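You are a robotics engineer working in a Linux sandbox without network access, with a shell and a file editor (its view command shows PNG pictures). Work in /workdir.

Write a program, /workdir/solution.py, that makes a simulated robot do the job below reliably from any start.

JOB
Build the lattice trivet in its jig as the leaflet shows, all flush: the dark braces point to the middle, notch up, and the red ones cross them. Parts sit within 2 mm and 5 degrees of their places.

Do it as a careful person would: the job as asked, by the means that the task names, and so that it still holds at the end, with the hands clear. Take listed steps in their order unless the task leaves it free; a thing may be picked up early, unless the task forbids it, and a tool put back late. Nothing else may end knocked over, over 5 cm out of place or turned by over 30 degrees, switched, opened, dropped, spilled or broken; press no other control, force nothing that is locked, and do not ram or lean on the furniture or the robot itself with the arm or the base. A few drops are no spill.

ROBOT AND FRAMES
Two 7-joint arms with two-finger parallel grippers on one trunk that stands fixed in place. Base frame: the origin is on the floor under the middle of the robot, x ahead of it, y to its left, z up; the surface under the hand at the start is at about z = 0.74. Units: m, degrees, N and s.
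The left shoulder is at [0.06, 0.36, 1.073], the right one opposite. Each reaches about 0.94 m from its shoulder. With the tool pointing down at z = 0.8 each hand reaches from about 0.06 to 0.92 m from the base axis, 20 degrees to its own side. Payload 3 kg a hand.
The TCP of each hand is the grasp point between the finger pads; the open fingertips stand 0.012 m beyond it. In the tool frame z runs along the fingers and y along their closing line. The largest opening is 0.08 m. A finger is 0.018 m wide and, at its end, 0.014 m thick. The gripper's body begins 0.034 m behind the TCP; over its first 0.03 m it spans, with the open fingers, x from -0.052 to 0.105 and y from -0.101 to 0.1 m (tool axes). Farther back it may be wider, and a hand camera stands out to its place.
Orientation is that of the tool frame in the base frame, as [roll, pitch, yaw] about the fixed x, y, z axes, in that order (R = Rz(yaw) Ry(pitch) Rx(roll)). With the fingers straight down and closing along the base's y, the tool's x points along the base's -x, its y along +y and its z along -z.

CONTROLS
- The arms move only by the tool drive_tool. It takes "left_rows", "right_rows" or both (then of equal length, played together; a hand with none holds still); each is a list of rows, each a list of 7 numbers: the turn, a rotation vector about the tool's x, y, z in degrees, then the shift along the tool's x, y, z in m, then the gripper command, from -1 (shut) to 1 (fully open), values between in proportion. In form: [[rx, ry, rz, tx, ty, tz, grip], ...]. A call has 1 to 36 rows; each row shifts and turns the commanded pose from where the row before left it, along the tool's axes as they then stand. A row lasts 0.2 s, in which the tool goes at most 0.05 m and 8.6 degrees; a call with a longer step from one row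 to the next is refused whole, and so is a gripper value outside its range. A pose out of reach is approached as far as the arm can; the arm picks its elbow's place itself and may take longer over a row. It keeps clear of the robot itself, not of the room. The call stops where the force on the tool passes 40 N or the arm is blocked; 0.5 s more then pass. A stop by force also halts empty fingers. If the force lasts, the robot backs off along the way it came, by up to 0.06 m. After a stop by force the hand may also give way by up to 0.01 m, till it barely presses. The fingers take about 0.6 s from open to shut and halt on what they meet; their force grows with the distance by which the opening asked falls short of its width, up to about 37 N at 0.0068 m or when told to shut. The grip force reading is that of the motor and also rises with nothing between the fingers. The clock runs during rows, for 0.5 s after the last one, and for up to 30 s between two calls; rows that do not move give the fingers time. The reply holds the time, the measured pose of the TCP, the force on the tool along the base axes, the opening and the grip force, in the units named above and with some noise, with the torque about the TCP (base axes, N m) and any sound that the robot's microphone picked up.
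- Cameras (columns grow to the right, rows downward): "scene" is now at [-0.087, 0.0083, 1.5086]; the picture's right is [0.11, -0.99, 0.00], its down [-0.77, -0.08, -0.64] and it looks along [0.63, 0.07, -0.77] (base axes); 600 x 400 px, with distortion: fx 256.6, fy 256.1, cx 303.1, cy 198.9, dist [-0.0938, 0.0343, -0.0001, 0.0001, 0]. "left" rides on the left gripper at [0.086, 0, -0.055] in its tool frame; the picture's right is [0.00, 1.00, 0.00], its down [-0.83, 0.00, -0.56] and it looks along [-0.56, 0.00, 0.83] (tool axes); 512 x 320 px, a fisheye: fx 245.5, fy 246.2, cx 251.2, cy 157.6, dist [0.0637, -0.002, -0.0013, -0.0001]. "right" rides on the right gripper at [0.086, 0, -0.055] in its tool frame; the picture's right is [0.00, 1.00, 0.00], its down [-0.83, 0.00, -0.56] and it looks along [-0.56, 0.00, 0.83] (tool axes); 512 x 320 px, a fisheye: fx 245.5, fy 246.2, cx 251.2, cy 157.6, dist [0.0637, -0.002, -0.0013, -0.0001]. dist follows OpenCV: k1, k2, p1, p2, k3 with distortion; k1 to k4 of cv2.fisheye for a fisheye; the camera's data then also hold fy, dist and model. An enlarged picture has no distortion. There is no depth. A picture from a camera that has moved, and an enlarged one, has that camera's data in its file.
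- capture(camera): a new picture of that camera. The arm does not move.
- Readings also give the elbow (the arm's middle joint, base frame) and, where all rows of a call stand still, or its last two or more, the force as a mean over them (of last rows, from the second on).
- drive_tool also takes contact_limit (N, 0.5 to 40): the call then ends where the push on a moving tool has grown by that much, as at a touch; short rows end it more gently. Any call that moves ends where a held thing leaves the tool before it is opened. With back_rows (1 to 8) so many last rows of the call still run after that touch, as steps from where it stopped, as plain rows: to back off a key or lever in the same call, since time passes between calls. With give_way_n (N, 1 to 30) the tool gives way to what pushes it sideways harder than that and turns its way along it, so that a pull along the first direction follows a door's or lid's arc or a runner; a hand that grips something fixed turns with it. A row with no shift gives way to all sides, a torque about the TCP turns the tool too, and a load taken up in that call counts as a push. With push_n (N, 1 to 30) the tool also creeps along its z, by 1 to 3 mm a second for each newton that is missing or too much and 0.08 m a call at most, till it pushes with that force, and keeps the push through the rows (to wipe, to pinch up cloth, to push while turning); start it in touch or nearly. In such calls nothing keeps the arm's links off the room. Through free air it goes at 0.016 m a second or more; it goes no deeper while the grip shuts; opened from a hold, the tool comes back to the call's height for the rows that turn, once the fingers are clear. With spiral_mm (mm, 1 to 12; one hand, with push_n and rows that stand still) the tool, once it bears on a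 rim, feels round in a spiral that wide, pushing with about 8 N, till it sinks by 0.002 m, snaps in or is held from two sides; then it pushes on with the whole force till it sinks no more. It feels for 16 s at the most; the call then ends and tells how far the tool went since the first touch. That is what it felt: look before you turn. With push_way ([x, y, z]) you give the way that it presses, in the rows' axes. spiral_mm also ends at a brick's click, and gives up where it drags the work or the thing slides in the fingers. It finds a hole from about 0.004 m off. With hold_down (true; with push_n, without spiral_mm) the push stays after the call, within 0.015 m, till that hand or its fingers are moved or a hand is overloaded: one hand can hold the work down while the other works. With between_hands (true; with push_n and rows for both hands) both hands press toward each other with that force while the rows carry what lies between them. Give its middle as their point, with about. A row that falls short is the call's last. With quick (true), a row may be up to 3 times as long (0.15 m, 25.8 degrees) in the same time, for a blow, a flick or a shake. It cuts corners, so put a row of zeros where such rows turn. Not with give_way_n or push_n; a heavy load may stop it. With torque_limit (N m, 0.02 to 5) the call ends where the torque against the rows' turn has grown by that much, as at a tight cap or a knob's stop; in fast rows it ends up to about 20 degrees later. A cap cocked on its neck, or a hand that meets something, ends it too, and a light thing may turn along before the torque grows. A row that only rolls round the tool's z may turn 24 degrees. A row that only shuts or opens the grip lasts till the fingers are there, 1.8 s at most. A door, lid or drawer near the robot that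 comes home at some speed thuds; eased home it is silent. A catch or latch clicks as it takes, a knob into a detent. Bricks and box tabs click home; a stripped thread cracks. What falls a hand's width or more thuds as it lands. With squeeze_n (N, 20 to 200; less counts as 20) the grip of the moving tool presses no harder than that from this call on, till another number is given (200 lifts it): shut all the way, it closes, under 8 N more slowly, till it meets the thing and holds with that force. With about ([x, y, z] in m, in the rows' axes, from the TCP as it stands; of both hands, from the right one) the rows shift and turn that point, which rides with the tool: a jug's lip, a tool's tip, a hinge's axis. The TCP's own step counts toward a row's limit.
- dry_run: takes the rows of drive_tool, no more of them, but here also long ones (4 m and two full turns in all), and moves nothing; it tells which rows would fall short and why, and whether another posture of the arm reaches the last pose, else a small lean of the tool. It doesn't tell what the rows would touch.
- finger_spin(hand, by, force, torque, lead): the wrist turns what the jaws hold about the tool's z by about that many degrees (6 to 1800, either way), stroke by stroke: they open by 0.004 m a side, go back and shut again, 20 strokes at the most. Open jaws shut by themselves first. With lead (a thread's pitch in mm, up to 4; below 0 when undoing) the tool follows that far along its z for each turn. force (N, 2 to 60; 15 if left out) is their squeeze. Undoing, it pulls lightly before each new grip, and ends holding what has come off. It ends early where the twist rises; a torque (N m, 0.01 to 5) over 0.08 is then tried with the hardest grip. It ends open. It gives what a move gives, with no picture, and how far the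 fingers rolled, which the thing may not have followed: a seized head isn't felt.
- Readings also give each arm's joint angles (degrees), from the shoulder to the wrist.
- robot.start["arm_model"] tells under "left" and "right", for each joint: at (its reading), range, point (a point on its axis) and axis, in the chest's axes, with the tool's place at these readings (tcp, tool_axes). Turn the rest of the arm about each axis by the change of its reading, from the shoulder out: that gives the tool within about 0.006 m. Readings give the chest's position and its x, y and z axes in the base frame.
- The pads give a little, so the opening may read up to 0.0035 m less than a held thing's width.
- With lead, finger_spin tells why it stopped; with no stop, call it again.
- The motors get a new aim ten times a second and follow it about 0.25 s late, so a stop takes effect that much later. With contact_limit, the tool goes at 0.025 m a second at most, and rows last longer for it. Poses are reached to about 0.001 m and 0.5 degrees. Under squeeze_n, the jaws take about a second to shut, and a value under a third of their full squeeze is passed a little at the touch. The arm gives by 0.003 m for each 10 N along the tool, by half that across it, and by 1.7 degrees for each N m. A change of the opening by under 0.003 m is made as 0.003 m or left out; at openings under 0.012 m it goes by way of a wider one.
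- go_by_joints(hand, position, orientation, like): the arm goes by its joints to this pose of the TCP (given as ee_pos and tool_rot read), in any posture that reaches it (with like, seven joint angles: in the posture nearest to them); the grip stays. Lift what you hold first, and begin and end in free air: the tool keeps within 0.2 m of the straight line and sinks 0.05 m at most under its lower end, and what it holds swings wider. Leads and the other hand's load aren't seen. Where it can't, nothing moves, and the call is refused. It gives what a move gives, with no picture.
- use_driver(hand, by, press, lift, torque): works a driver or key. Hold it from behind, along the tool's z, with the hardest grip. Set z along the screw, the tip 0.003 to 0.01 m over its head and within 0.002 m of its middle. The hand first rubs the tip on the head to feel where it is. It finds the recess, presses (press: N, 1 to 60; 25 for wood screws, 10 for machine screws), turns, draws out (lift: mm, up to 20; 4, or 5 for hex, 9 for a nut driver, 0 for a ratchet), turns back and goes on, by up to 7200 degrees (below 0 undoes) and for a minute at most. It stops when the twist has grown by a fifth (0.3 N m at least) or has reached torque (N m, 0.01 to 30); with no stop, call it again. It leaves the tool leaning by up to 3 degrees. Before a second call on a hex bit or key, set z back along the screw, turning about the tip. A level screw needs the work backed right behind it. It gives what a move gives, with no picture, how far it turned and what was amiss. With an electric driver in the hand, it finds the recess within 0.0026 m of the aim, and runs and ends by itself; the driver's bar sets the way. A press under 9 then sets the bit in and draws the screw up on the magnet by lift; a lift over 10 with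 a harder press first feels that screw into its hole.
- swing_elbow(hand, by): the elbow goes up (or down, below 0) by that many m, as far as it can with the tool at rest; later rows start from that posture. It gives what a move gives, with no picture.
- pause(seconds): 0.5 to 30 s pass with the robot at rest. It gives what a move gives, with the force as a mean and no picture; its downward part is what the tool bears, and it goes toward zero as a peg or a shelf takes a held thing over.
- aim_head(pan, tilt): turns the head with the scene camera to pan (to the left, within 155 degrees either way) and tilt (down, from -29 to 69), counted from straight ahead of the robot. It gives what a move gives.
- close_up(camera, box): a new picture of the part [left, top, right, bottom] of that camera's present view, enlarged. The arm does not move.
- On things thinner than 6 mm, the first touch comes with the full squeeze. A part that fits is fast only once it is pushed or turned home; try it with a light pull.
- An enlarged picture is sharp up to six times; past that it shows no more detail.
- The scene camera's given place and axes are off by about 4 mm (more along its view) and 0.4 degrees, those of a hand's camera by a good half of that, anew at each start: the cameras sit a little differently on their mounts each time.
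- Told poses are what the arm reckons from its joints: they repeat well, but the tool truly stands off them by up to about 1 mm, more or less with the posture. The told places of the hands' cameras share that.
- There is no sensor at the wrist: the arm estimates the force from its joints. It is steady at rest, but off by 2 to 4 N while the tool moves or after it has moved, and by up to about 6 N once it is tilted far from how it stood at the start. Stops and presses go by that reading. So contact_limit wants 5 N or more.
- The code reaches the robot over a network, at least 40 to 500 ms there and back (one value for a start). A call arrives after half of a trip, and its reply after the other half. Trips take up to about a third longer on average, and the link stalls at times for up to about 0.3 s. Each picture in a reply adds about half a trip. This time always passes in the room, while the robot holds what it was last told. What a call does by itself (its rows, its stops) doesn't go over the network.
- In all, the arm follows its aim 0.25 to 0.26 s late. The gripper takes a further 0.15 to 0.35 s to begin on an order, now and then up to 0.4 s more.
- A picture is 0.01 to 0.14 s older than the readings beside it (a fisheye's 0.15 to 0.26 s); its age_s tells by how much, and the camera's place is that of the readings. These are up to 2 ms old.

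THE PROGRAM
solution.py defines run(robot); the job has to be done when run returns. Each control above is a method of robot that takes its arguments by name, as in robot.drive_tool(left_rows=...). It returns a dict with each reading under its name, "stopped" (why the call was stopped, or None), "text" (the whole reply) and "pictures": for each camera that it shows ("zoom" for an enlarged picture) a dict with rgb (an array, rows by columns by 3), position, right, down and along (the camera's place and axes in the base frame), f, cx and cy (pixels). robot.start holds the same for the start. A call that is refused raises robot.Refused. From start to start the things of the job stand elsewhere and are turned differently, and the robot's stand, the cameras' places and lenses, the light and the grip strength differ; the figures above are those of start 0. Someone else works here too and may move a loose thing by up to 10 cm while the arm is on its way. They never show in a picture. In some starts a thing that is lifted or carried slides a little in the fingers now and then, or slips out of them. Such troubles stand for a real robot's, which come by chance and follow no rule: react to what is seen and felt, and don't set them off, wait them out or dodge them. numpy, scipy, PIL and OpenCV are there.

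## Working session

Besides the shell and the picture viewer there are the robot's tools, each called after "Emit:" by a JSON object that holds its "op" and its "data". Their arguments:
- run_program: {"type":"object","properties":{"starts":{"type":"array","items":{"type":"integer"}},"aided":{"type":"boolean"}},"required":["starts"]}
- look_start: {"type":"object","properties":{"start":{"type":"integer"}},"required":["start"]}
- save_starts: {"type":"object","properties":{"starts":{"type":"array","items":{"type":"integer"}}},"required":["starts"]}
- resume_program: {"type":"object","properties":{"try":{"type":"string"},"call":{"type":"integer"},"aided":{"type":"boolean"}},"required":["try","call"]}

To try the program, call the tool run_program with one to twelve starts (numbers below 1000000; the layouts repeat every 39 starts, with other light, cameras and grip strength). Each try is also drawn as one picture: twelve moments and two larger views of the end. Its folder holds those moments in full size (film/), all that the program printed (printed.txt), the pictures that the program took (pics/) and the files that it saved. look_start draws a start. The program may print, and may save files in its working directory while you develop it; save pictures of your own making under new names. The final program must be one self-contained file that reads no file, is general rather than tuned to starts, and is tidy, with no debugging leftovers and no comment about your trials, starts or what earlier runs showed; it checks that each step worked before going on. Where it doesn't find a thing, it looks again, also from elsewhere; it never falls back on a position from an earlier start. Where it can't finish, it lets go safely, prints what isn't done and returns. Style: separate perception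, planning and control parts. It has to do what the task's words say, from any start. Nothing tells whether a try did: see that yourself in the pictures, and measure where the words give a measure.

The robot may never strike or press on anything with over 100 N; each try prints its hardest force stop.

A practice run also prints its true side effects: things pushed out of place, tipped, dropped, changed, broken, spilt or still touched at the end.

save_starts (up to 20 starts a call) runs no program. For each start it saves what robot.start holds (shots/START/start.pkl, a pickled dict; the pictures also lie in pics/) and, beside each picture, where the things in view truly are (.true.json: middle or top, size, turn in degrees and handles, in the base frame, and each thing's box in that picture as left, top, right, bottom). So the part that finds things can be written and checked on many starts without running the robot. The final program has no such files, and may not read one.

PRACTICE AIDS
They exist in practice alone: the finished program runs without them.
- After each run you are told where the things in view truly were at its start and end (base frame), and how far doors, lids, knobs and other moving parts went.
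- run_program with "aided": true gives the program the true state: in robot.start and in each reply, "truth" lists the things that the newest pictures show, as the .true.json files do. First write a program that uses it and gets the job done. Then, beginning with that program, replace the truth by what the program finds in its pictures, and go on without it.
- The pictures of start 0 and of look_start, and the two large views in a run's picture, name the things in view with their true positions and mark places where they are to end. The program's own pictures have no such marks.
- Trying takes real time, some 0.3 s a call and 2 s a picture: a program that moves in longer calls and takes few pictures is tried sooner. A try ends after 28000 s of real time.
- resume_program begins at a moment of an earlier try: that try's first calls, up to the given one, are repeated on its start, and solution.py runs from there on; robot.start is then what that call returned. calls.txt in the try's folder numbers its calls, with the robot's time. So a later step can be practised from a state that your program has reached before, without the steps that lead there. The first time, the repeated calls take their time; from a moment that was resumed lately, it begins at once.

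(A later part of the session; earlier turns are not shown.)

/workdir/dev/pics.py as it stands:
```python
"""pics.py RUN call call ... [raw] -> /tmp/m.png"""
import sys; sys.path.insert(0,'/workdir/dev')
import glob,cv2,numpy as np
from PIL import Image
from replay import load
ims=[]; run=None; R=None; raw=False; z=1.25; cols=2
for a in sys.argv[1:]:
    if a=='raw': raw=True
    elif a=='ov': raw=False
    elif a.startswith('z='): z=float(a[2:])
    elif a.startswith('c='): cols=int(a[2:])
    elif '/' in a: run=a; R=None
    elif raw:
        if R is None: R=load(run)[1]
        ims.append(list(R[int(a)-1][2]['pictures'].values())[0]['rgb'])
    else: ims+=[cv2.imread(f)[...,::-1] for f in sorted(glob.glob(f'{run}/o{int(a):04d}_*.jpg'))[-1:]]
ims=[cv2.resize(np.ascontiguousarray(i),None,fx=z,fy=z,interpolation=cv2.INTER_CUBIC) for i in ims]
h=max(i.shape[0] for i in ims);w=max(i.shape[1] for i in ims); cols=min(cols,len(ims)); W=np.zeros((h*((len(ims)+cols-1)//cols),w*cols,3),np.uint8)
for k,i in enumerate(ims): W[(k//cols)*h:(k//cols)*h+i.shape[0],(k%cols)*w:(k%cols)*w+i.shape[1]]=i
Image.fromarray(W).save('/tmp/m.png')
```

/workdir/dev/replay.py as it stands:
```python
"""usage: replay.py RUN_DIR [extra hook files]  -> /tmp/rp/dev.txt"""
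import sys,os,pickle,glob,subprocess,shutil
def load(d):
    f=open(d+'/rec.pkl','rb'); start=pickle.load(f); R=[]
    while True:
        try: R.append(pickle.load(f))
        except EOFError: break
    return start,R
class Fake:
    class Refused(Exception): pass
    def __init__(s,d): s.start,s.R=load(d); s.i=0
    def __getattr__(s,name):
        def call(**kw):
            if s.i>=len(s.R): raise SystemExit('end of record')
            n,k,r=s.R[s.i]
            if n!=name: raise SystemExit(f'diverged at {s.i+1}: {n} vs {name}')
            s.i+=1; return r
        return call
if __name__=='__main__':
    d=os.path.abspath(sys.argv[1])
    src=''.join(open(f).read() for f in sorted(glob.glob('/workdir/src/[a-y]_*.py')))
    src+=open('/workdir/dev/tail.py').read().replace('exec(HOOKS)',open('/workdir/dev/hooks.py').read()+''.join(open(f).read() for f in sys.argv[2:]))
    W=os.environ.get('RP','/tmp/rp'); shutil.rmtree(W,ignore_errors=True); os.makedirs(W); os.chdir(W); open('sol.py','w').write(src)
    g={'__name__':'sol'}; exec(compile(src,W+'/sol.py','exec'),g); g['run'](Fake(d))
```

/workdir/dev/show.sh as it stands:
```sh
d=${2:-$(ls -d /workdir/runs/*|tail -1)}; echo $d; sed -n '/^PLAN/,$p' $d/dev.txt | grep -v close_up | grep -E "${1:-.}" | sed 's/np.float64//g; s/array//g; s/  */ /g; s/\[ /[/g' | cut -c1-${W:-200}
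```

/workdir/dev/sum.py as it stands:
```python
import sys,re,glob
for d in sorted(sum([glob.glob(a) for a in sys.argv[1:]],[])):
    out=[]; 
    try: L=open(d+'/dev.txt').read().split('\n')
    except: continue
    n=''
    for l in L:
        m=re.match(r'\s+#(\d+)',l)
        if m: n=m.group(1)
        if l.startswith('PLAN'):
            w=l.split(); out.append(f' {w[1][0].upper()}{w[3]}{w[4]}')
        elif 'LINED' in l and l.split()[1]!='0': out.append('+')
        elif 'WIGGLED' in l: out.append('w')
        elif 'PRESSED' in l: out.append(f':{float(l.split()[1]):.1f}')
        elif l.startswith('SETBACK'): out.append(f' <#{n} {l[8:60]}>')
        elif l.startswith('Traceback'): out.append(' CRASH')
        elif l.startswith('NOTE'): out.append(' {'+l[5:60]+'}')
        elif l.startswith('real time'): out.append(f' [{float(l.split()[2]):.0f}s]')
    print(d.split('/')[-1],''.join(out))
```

```bash
cd /workdir; python3 dev/sum.py 'runs/020*' | sed 's/  */ /g; s/check proud \[\] gone \[\] /ok/g'; cat runs/020*/printed.txt | head
```

```text
020_start10 L1r:-0.3:-0.2 L2rww:0.0:0.0 L3rw:0.1:0.0 L4lw:-0.2:0.0 U1l:-0.2:-0.3 U2l:-0.2:-0.1 U3l:-0.1:0.0 U4l:-0.2:-0.2 D1r:0.1 D2r <#379 the dark brace has slid in the fingers> {ok} D2r:-0.2 D3r+:0.1 D4r:0.1 R1l+:0.2 R2l:0.0 R3l+:0.0 R4lF R4l:-0.1 {ok} [1680s]
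020_start11 L1lww:-0.6:-0.7 L2rw:-0.5:-0.4 L3r:0.2:0.1 L4r:-0.0:0.2 U1l:-0.6:-0.7 U2l:-0.5:-0.6 U3l:-0.6:-0.5 U4l:-0.2:-0.4 D1l:-0.3 D2r:0.3 D3r:0.3 D4r:0.5 R1l:-0.4 R2l:-0.4 R3l:-0.3 R4lF R4l:-0.3 {ok} [1324s]
020_start12 L1r:-0.2:-0.2 L2rww:-0.3:-0.1 L3r <#108 a bar is not in the right hand> {ok} L3r:-0.1:-0.1 L4r:-0.1:-0.1 U1l:-0.2:-0.1 U2l:-0.2:-0.2 U3r <#269 a bar is not in the right hand> {ok} U3r:-0.1:-0.1 U4l:-0.4:-0.1 D1r:-0.8 D2r:0.1 D3r:-0.1 D4r:0.1 R1l:0.0 R2lF R2r:0.1 R3l:-0.1 R4l <#586 a red brace is not in the left hand> {ok} R4l:-0.1 {ok} [1597s]
020_start13 L1rw:0.2:0.2 L2r:0.2:0.2 L3r+:-0.0:0.1 L4r:0.1:0.1 U1l:-0.5:-0.7 U2l:-0.4:-0.7 U3lw:-0.5:-0.6 U4l:-0.6:-0.5 D1r:0.2 D2r+:0.3 D3r D3r:-0.0 D4rH D4rH D4lH D4l:-0.4 R1l:-0.4 R2l+:-0.2 R3l:-0.4 R4l:-0.5 {ok} [1628s]
020_start14 L1lw:0.3:0.3 L2r:-0.2:-0.4 L3r:-0.4:-0.3 L4r:-0.3:-0.3 U1l:0.1:0.1 U2l:-0.1:0.0 U3l:0.0:0.4 U4l:0.1:-0.1 D1r:-0.1 D2r:-0.5 D3r:-0.2 D4r:-0.1 R1l:0.3 R2l:0.3 R3l:0.0 R4l:-0.1 {ok} [1211s]
020_start15 L1l <#45 a bar is not in the left hand> {ok} L1l+w:0.1:-0.3 L2r:0.1:-0.1 L3r:0.1:-0.1 L4rw:0.1:0.2 U1l:-0.2:-0.1 U2l:-0.2:0.1 U3l:0.1:0.1 U4l:-0.1:-0.2 D1r:-0.2 D2r:0.0 D3rF D3r:-0.1 D4rF D4r:0.1 R1l:-0.1 R2lF R2r:0.3 R3l+:0.1 R4lF R4l:-0.2 {ok} [1612s]
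020_start16 L1r:-0.3:-0.5 L2r:-0.5:-0.3 L3r:-0.5:-0.5 L4r:-0.2:-0.3 U1l:0.1:0.2 U2l:0.1:0.1 U3l:0.1:0.1 U4lw:-0.0:0.2 D1r:-0.4 D2r:-0.6 D3rF D3r D3rF D3r:-0.4 D4rH D4rH D4lH D4l:0.1 R1l:0.2 R2l+:0.2 R3l:0.2 R4l:0.4 {ok} [1638s]
020_start17 L1r:-0.6:-0.6 L2r:0.5:0.6 L3r:0.3:0.6 L4r:0.3:0.1 U1lw:-0.8:-0.6 U2l <#215 the bar has slid in the fingers> <#217 a bar is not in the left hand> U2lF U2l <#248 a bar is not where it was> {ok} U2lwww:-0.5:-0.7 U3lwww:-0.6:-0.6 U4lw:-0.5:-0.7 D1l:-0.6 D2r:-0.3 D3rF D3r:-0.1 D4rF D4r:0.8 R1l:-0.5 R2l:-0.5 R3l:-0.5 R4l <#589 the fingers met something beside a red brace> {ok} R4l <#609 the fingers met something beside a red brace> {ok} R4l <#629 the fingers met something beside a red brace> {ok} R4l+++ <#688 red brace 4 does not go in> {ok} R4l:-0.3 {ok} [1974s]
020_start18 L1r:-0.2:-0.4 L2r:0.1:0.4 L3r:0.1:0.1 L4r:-0.1:0.3 U1lw:-0.2:-0.2 U2l:-0.3:-0.3 U3l:-0.3:-0.5 U4l:-0.3:-0.4 D1r:-0.6 D2r:0.1 D3r:0.3 D4r:0.2 R1l <#419 a red brace is not in the left hand> {ok} R1l:-0.3 R2l:-0.4 R3l:-0.1 R4lF R4lF R4lH R4l:-0.6 {ok} [1559s]
020_start19 L1l <#44 a bar is not in the left hand> {ok} L1lw:-0.5:-0.5 L2l:-0.1:-0.1 L3rw:-0.2:-0.1 L4rw:0.1:0.1 U1l:-0.1:-0.2 U2l:-0.2:-0.6 U3l:-0.4:-0.3 U4l:-0.1:-0.1 D1rF D1l:-0.2 D2rF D2rF D2l:-1.0 D3rF D3l <#425 a dark brace is not where it was> {ok} D3rH D3l:-0.1 D4rH D4r D4rH <#528 a dark brace is not in the right hand> {ok} D4l D4lH D4l <#592 the dark brace has slid in the fingers> {ok} D4l:-0.1 R1l:-0.3 R2l++:-0.3 R3l+:-0.3 R4lF R4l:-0.1 {ok} [2032s]
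020_start8 L1lwww:0.1:0.5 L2r:-0.1:0.1 L3r:0.1:0.2 L4r:0.1:0.2 U1l:0.1:0.1 U2l:0.1:-0.1 U3l:0.2:0.1 U4l:-0.1:-0.1 D1l:0.1 D2r:0.1 D3r:0.1 D4rF D4r:0.1 R1l:0.1 R2l <#459 a red brace is not in the left hand> {ok} R2l:0.1 R3l:0.1 R4lF R4lF R4l:0.1 {ok} [1504s]
020_start9 L1l:-0.1:0.1 L2rw:-0.3:-0.3 L3r:-0.2:-0.3 L4rF L4r:-0.2:-0.1 U1l:-0.1:0.1 U2l:0.1:-0.1 U3l:-0.1:0.1 U4l:0.1:-0.1 D1r:-0.1 D2r+:-0.2 D3r:-0.2 D4r <#441 a dark brace is not in the right hand> {check proud ['dark brace 2'] gone [] }:-0.1 D4r:-0.3 R1l+:0.1 R2l:-0.1 R3l:-0.1 R4l:0.2 {ok} [1620s]
```

```bash
cd /workdir; for k in 10 13 15 17; do echo == $k; grep -v close_up runs/020_start$k/dev.txt | grep -B7 -A3 -iE "stopped.*(40|passed|overload|exceed|blocked)" | sed 's/  */ /g' | cut -c1-220; done; grep -h -o "stopped in row [0-9]* ([a-z]* hand): .*" runs/020*/dev.txt | sed 's/.*hand): //' | cut -c1-50| sort | uniq -c
```

```text
== 10
 #5 aim_head 
 #6 capture 
 #13 t=22.0 r n=35 [595.7 -36.2 921.6] [-179.8, -0.1, -90.2] F [-0.6, 0.6, 1.7] w 0.0802 
 #15 t=26.9 r n=19 [505.6 4.3 921.7] [-180.0, 0.2, 179.6] F [-0.9, 1.1, 0.5] w 0.0802 
 #17 t=29.7 r n=9 [555.7 -16.8 831.6] [-179.9, 0.0, -140.6] F [-0.3, 1.0, 0.6] w 0.0802 
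 #19 t=32.3 r n=1 [555.7 -16.8 831.7] [-179.9, 0.0, -140.6] F [-0.4, 1.0, 0.6] w 0.0 
 #20 t=33.7 r n=3 [555.5 -16.3 780.1] [-179.9, 0.0, -140.6] F [0.1, 1.7, 1.1] w 0.0 
 #21 t=35.7 r n=14 [556.1 -16.3 764.3] [-179.9, 0.0, -140.6] F [0.1, 0.6, 2.6] w 0.0099 stopped in row 7 (right hand): the force on the tool passed its limit at 40 N (the reading
 #22 t=37.0 r n=3 [556.7 -15.9 809.4] [-179.9, 0.0, -140.6] F [-1.0, 1.2, 0.2] w 0.0 
CAL right mount [ 1.06 1.07 -5.75 -0.22 -0.06 -0.16] jig [624.8 35.14 752.1 0. 0. 0.14] [0.92 0.9 0.88]
 #23 t=38.5 r n=2 [556.7 -15.8 809.2] [-179.9, 0.0, -140.6] F [-1.0, 1.1, 0.3] w 0.0 
== 13
 #23 t=37.1 r n=2 [553.4 -9.9 815.1] [179.8, -0.1, -139.9] F [-1.7, 0.0, -1.2] w 0.0 
 #24 t=44.9 r n=35 [ 349.5 -859.7 930. ] [-180.0, 0.0, 120.0] F [0.9, 0.6, -1.1] w 0.0 
 #25 t=51.8 l n=31 [593.3 110. 922.6] [180.0, 0.0, 90.0] F [-0.4, 1.9, -0.8] w 0.08 
 #27 t=56.6 l n=19 [503.1 70.1 922.2] [-179.8, 0.1, -179.8] F [0.2, 0.5, 0.5] w 0.08 
 #29 t=59.4 l n=9 [552.7 90.4 832.4] [179.9, 0.2, 139.9] F [-1.4, 0.5, 0.3] w 0.08 
 #31 t=61.9 l n=1 [552.7 90.4 832.6] [179.9, 0.2, 140.0] F [-1.4, 0.4, 0.3] w 0.0 
 #32 t=63.2 l n=3 [553.1 90.4 780.4] [-180.0, -0.1, 140.0] F [-0.8, 0.4, 0.9] w 0.0 
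 #33 t=65.3 l n=14 [552.5 90.5 764.6] [-180.0, -0.1, 140.0] F [-1.2, 0.4, 1.0] w 0.0092 stopped in row 7 (left hand): the force on the tool passed its limit at 40 N (the readings
 #34 t=66.6 l n=3 [553.2 90.1 809.1] [180.0, 0.0, 140.1] F [-0.1, 1.0, 0.1] w 0.0 
CAL left mount [-0.92 1.87 -4.12 0. 0.13 0.12] jig [625.11 34.96 752.4 0. 0. 0.04] [0.94 0.95 0.93]
SURVEY head leaflet [159.44 -44.16 0.57] jig 0.93 missing [0, 0, 0] r180[771,346]17 r180[539,408]-9 r180[555,358]-16 r180[708,418]-31 b0[375,-65]60 b0[629,-254]70 b0[518,-277]67 b0[885,-376]51 d0[642,-416]-93 d0[747,-271
== 15
 #26 t=45.5 r n=2 [ 349.3 -859.9 929.9] [-179.8, 0.0, 120.0] F [0.5, 1.2, 0.4] w 0.0 
 #27 t=53.7 l n=34 [695.1 100.9 919.4] [-179.9, 0.1, 90.0] F [-0.7, 0.0, -0.8] w 0.08 
 #28 t=54.5 l n=1 [697.9 101.1 922. ] [-179.9, 0.1, 90.0] F [-0.6, -0.3, -1.1] w 0.08 
 #30 t=59.0 l n=19 [607.4 61.8 922.2] [180.0, -0.2, 179.9] F [0.8, -0.4, -0.1] w 0.08 
 #32 t=61.5 l n=9 [657.5 82.3 831.9] [179.9, -0.2, 139.9] F [-0.4, 0.1, 0.8] w 0.08 
 #34 t=63.4 l n=1 [657.5 82.3 831.9] [179.9, -0.2, 140.0] F [-0.5, 0.0, 0.7] w 0.0 
 #35 t=64.6 l n=3 [657.3 82. 780.8] [179.9, -0.2, 140.0] F [1.0, 0.1, -0.4] w 0.0 
 #36 t=66.6 l n=14 [657.2 81.7 764.1] [179.9, -0.2, 140.0] F [0.4, 0.6, -0.2] w 0.01 stopped in row 8 (left hand): the force on the tool passed its limit at 40 N (the readings
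 #37 t=67.8 l n=3 [657.1 81. 809.8] [179.9, -0.2, 140.0] F [0.6, -0.6, 0.5] w 0.0 
CAL left mount [ 1.06 2.01 -1.43 -0.14 0.11 -0.18] jig [724.2 35.44 751.9 0. 0. 0.19] [0.94 0.93 0.92]
SURVEY head leaflet [146.48 -65.21 -1.07] jig 0.95 missing [0, 0, 0] r180[573,376]-35 r180[875,426]-23 r180[731,468]-23 r180[914,314]-36 b180[734,208]0 b180[734,291]0 b0[607,-243]90 b180[734,329]-1 b0[503,-104]87 b180[76
== 17
 #26 t=44.3 r n=2 [ 349.7 -859.2 929.1] [-179.9, 0.1, 119.9] F [1.8, -0.9, -0.4] w 0.0 
 #27 t=51.0 l n=30 [594. 151.3 923.2] [179.8, 0.2, 89.5] F [0.7, 1.2, 0.9] w 0.08 
 #28 t=51.8 l n=1 [597.3 152.7 923.9] [179.8, 0.2, 89.5] F [-0.1, 0.1, -0.7] w 0.08 
 #30 t=56.3 l n=19 [506.6 114. 924.1] [179.8, 0.0, 179.3] F [-0.9, 1.1, 0.8] w 0.08 
 #32 t=58.9 l n=9 [556.9 133.6 833.8] [-179.8, 0.1, 139.2] F [-0.2, 0.5, 1.2] w 0.08 
 #34 t=61.2 l n=1 [556.9 133.6 833.9] [-179.8, 0.1, 139.3] F [-0.4, 0.5, 1.1] w 0.0 
 #35 t=62.4 l n=3 [557.1 133.7 782.3] [-179.8, 0.1, 139.3] F [-0.2, 2.4, -0.4] w 0.0 
 #36 t=64.5 l n=14 [556.6 133.2 764.3] [-179.8, 0.0, 139.3] F [-0.8, 0.6, 0.1] w 0.0084 stopped in row 8 (left hand): the force on the tool passed its limit at 40 N (the readings
 #37 t=65.7 l n=3 [556.8 133.3 811.4] [-179.8, 0.1, 139.3] F [0.5, 0.5, -1.0] w 0.0 
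CAL left mount [ 0.97 0.88 -3.16 -0.02 0.13 0.04] jig [624.61 84.74 752.1 0. 0. -0.1 ] [0.91 0.92 0.9 ]
SURVEY head leaflet [169.36 -21.48 -0.69] jig 0.96 missing [0, 0, 0] r180[821,341]5 r180[567,423]4 r180[463,435]4 r180[821,418]-20 b180[583,349]2 b180[612,386]4 b180[655,295]-5 b0[539,-219]-75 b180[655,252]4 b0[653,-184]
    413 the force on the tool changed by as much as was as
      4 the force on the tool passed its limit at 40 N (th
     11 the held thing left the tool; the commanded pose i
```

```bash
cd /workdir; for k in 13 16; do grep "SURVEY head" runs/020_start$k/dev.txt | head -1 | grep -o " d[0-9].*"; W=170 bash dev/show.sh . runs/020_start$k | awk '/PLAN dark brace 3/,/PLAN red brace 1/' | grep -E "PLAN|SETTLE|SIGHT|stopped|RELEASE|SETBACK" | cut -c1-150; done
```

```text
 d0[642,-416]-93 d0[747,-271]43 d0[698,-170]-94 d0[695,-303]-86 b180[629,307]1 b180[717,281]0 b180[621,225]1 b180[635,250]0
PLAN dark brace 3 r 0.38 d0[747,-271]43 pick [180, 0, -137] put [563.57 97.69] [180, 0, 135] 23
 SETTLE [0.34 0.2 -0.23 0. 0. -0.05] 180 0.94
PLAN dark brace 3 r 1.11 d0[695,-303]-86 pick [180, 0, -86] put [563.57 97.69] [180, 0, -45] 13
 SETTLE [-0.21 -0.13 -0.17 0. 0. -0.08] 0 0.91
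 SIGHT h [0.29 0.39 0.07 0.06 -0.04 0.14] arm [-0.23 -0.06 0.18 0. ] part-goal [-0.46 -0.38 41.56 -0.05 0.18 -0.14] sup 0.9 0.93 lat [0.07 0.39 -0.05]
 SIGHT h [0.38 0.41 0.02 0.1 -0. 0.08] arm [-0.59 -0.1 0.29 0. ] part-goal [-0.37 -0.43 22.34 0.01 4.02 0.02] sup 0.95 0.99 lat [0. 0.45 -0.02]
 SIGHT h [0.62 0.39 -0.09 0.16 -0.04 0.09] arm [-0.55 -0.18 0.38 0.06] part-goal [-0.63 -0.8 12.01 0.08 0.34 0.25] sup 0.97 0.96 lat [-0.02 0.18 0.02]
 RELEASE
 #396 t=827.0 r n=11 [563.4 97.6 781.7] [-180.0, 0.0, -44.8] F [-0.3, -1.3, 1.0] w 0.0 stopped in row 11 (right hand): the force on the tool changed b
PLAN dark brace 4 rH 0.3 d180[747,-270]43 pick [-180, 20, -137] put [510. 0.] [133, 14, 166] 23
 SETTLE [-0.05 0.17 0.17 0. -0. 0.03] 180 0.98
 SIGHT h [-0.57 0.42 -0.18 -0.03 -0.13 -0.14] arm [-0.32 0.11 -0.02 -0.02] part-goal [0.35 -0.62 0.1 0.2 -0.43 0.05] sup 0.96 0.91 lat [0.26 0.45 0.04
 RELEASE
 SIGHT h [-44.54 12.57 30.55 -43.71 127.3 -119.33] arm [0.05 0.27 -0.6 -0.01] part-goal [-62.84 73.18 47.52 35.82 -84.32 -35.04] sup 0.69 0.92 lat [0.
 #425 t=896.4 l n=11 [447.9 8. 757.7] [179.9, 19.7, 90.1] F [0.1, 1.0, -0.6] w 0.0155 stopped in row 9 (left hand): the force on the tool changed by a
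 RELEASE
PLAN dark brace 4 rH 1.63 d270[448,-18]90 pick [-180, 20, -90] put [510. 0.] [133, 14, 166] 33
 SETTLE [-1.32 -0.22 -0.09 0. 0. 0.01] 90 0.93
PLAN dark brace 4 lH 1.69 d90[448,-19]90 pick [180, 20, 90] put [510. 0.] [133, 14, -14] 33
 SETTLE [1.1 0.21 0.3 0. 0. -0.04] 90 0.97
 SIGHT h [-0.38 -0.2 0.18 0.46 -0.07 -0.08] arm [-0.03 0.84 0.28 0.01] part-goal [-0.64 -1.74 0.63 0.72 0.05 0.32] sup 0.65 0.98 lat [-0.03 0.42 0.08]
 RELEASE
 SIGHT h [-45.56 13.58 29.68 -43.16 127.04 -119.93] arm [-0.44 -0.23 -0.03 0.05] part-goal [-61.95 -33.13 -78.48 -34.45 35.3 84.85] sup 0.92 0.85 lat 
 #464 t=1000.8 r n=11 [448.6 4.7 761.6] [-179.9, 20.1, -90.0] F [-0.8, -1.0, 2.0] w 0.0061 stopped in row 9 (right hand): the force on the tool change
 RELEASE
PLAN dark brace 4 l 0.3 d0[448,32]90 pick [180, 0, 90] put [563.54 -26.47] [180, 0, 45] 23
 SETTLE [-1.45 0.18 -0.36 0. 0. -0.6 ] 0 0.96
 SIGHT h [-0.33 -0.24 -0.13 0.03 -0.31 -0.07] arm [-0.24 0.54 -0.06 0. ] part-goal [-1.11 0.24 39.29 0.54 -0.36 0.28] sup 0.93 0.95 lat [-0.07 0.3 0.0
 SIGHT h [-0.22 -0.28 -0.26 0.04 -0.21 -0.01] arm [-0.53 0.27 0.16 0.06] part-goal [-1.34 0.28 22.27 0.24 3.55 -0.35] sup 0.96 0.99 lat [-0.08 0.28 0.
 SIGHT h [-0.08 -0.29 -0.34 0.01 -0.17 -0.04] arm [-0.53 0.45 -0.06 -0.02] part-goal [-0.14 0.21 13.21 0.08 -0.13 -0.04] sup 0.96 0.99 lat [-0.05 0.29
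 RELEASE
 #501 t=1078.5 l n=11 [563.7 -27.2 781.3] [-179.7, -0.3, 45.1] F [-1.4, 0.9, 0.6] w 0.0 stopped in row 11 (left hand): the force on the tool changed b
PLAN red brace 1 l 2.61 r180[539,408]-9 pick [180, 0, 171] put [687.05 97.3 ] [180, 0, 135] 23
 d0[700,-214]-68 d0[745,-232]-82 d0[701,-322]60 d0[842,-285]-9
PLAN dark brace 3 rF 1.44 d0[745,-232]-82 pick [180, 22, -82] put [639.9 -267.95] [-180, 22, -150] 23
 SETTLE [0.09 -1.25 -0.29 0. 0. -0.2 ] 0 0.96
 SIGHT h [0.09 0.11 -0.39 -0.05 -0.07 -0.48] arm [-0.29 -0.7 -0.32 0.14] part-goal [0.14 -0.16 51.83 -0.22 -0.04 0.37] sup 0.87 0.96 lat [0.02 -0.3 0.
 #344 t=709.3 r n=11 [623.2 -277.5 759.3] [179.7, 21.9, -150.4] F [-0.5, -0.9, 2.1] w 0.0066 stopped in row 10 (right hand): the force on the tool cha
 RELEASE
PLAN dark brace 3 r 0.33 d0[639,-268]-150 pick [180, 0, -150] put [562.88 46.48] [180, 0, -45] 23
 SETTLE [-0.07 0.34 -0.52 0. 0. -0.32] 180 0.96
PLAN dark brace 3 rF 3.79 d0[842,-285]-9 pick [180, -36, -9] put [640.22 -367.95] [180, -36, -60] 23
 SETTLE [-1.68 -1.21 -0.24 0. 0. -0.09] 0 0.96
 SIGHT h [-0.03 0.06 0.43 -0.14 -0.07 -0.1 ] arm [0. 0. 0. 0.] part-goal [-0.34 -0.34 51.43 -0.17 0.07 -0.28] sup 0.99 0.0 lat [0. 0. 0.]
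 #359 t=739.3 r n=11 [622.4 -337.9 759.4] [180.0, -36.0, -60.1] F [-0.1, -2.5, 3.6] w 0.0066 stopped in row 10 (right hand): the force on the tool cha
 RELEASE
PLAN dark brace 3 r 0.33 d0[640,-369]-60 pick [180, 0, -60] put [562.89 46.81] [180, 0, -45] 23
 SETTLE [-0.38 0.11 -0.79 0. 0. -0.01] 0 0.92
 SIGHT h [0.04 0.11 0.09 0.19 0.14 -0.34] arm [-0.02 -0.08 -0.32 0.11] part-goal [0.1 0.68 40.62 0.31 0.06 0.35] sup 0.95 0.9 lat [0.14 -0.2 -0.02]
 SIGHT h [0.17 0.13 0.02 0.13 0.11 -0.4 ] arm [-0.34 0.1 -0.47 0.07] part-goal [-0.16 0.51 23.49 0.16 4.19 0.15] sup 0.95 0.99 lat [-0.05 -0.21 0.05]
 SIGHT h [0.28 0.16 -0.1 0.03 0.01 -0.43] arm [-0.41 0.06 -0.32 0.03] part-goal [0.65 -0.3 13.03 -0.01 0.06 0.22] sup 0.93 0.99 lat [0.02 -0.26 0.04]
 #380 t=770.0 r n=7 [563.4 46.4 772.3] [180.0, 0.3, -45.0] F [0.4, 0.0, 1.8] w 0.0066 stopped in row 7 (right hand): the force on the tool changed by 
 RELEASE
 #384 t=777.4 r n=11 [563.3 47.1 781.2] [-179.8, 0.1, -45.0] F [0.6, -0.6, 1.8] w 0.0 stopped in row 11 (right hand): the force on the tool changed by
PLAN dark brace 4 rH 0.3 d180[639,-268]-150 pick [-180, 20, -150] put [510. 0.] [-133, 14, 14] 23
 SETTLE [-0.6 -0.29 -0.24 0. -0. 0.04] 180 0.98
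 SIGHT h [-1. 0.12 0.33 0.18 0.21 -0.18] arm [-0.38 -0.37 0.27 0.07] part-goal [-0.52 -0.51 -0.83 0.4 0.24 0.21] sup 0.87 0.93 lat [0.17 -0.31 -0.02]
 RELEASE
 SIGHT h [-46.52 -12.69 30.17 -43.76 -127.4 -119.37] arm [-0.27 -0.73 -0.05 -0.06] part-goal [-71.22 38.66 80.67 35.82 84.89 35.29] sup 0.73 0.84 lat 
 #413 t=848.5 l n=11 [438.8 59.8 756.9] [179.8, 19.7, 89.8] F [0.2, -1.3, 1.6] w 0.0162 stopped in row 9 (left hand): the force on the tool changed by
 RELEASE
PLAN dark brace 4 rH 1.63 d270[439,32]-90 pick [-180, 20, -90] put [510. 0.] [-133, 14, 14] 33
 SETTLE [1.1 -0.24 -0.32 0. 0. 0.36] 90 0.91
PLAN dark brace 4 lH 1.85 d90[439,31]-90 pick [180, 20, 90] put [510. 0.] [-133, 14, -166] 33
 SETTLE [-0.36 0.1 0.56 0. 0. -0.07] 90 0.96
 SIGHT h [-5.17 -0.27 3.18 -0.16 -1.04 0.04] arm [0.45 0.03 -0.1 -0.04] part-goal [6.15 -2.42 0.02 0.26 -0.08 0.86] sup 0.8 0.94 lat [0.6 -0.35 -0.07]
 RELEASE
 SIGHT h [-50.91 -12.79 33.68 43.95 126.94 119.61] arm [0.07 -0.37 -0.31 0.07] part-goal [-74.65 -29.8 -82.62 -40.7 -23.21 -56.07] sup 0.91 0.95 lat [
 #454 t=953.3 r n=11 [454.9 2.2 762.9] [-180.0, 20.1, -59.9] F [2.2, -0.7, 0.6] w 0.0064 stopped in row 10 (right hand): the force on the tool changed
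 RELEASE
PLAN dark brace 4 l 0.3 d0[438,31]-60 pick [180, 0, 120] put [563.78 -77.32] [-180, 0, -135] 23
 SETTLE [1.16 0.25 -0.15 0. 0. -0.35] 0 0.96
 SIGHT h [-0.35 -0.22 0.06 -0.05 0.11 -0.11] arm [0.13 0.13 0.32 -0.03] part-goal [-0.8 -0.22 39.22 0.34 -0.09 -0.27] sup 0.97 0.93 lat [0.48 -0.58 -0
 SIGHT h [-0.31 -0.19 0.04 -0.08 0.1 -0.11] arm [-0.09 0.15 -0.02 -0.05] part-goal [-2.4 -0.75 23.18 -0.01 3.97 -0.36] sup 0.98 0.94 lat [0.43 -0.55 -
 SIGHT h [-0.19 -0.17 -0.05 -0.04 0.22 -0.09] arm [0.1 -0.05 0.23 -0.09] part-goal [-0.5 -0.35 11.52 0.03 0.23 -0.43] sup 0.98 0.91 lat [0.46 -0.46 -0
 RELEASE
 #487 t=1014.9 l n=11 [563.5 -78.6 781.7] [-179.9, 0.0, -135.3] F [0.9, 0.6, -0.6] w 0.0 stopped in row 11 (left hand): the force on the tool changed 
PLAN red brace 1 l 2.6 r180[512,325]-4 pick [180, 0, -4] put [687.37 46.73] [180, 0, 135] 23
```

```bash
cd /workdir; for k in 13 16; do grep -B1 "SETTLE.* 180 0.9" runs/020_start$k/dev.txt | grep -B1 -A0 SETTLE | grep close_up | tr '\n' ' '; echo; done; grep -B3 "SETTLE.* 180 0.9[46]" runs/020_start13/dev.txt runs/020_start16/dev.txt | grep -E "PLAN dark|close_up" | cut -c1-100
```

```text
      #186 close_up        #266 close_up        #374 close_up        #399 close_up        #509 close_up        #533 close_up        #565 close_up        #589 close_up  
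      #148 close_up        #188 close_up        #222 close_up        #247 close_up        #348 close_up        #387 close_up        #492 close_up        #514 close_up        #550 close_up        #583 close_up  
runs/020_start13/dev.txt-      #186 close_up 
runs/020_start13/dev.txt-      #374 close_up 
runs/020_start16/dev.txt-PLAN dark brace 3 r 0.33 d0[639,-268]-150 pick [180, 0, -150] put [562.88  
runs/020_start16/dev.txt-      #348 close_up 
runs/020_start16/dev.txt-      #492 close_up 
runs/020_start16/dev.txt-      #550 close_up 
```

```bash
cd /workdir; python3 dev/pics.py raw runs/020_start13 374 399 runs/020_start16 348 ov runs/020_start13 374 399 runs/020_start16 348 z=1.2 c=3
```

```text
(no output)
```

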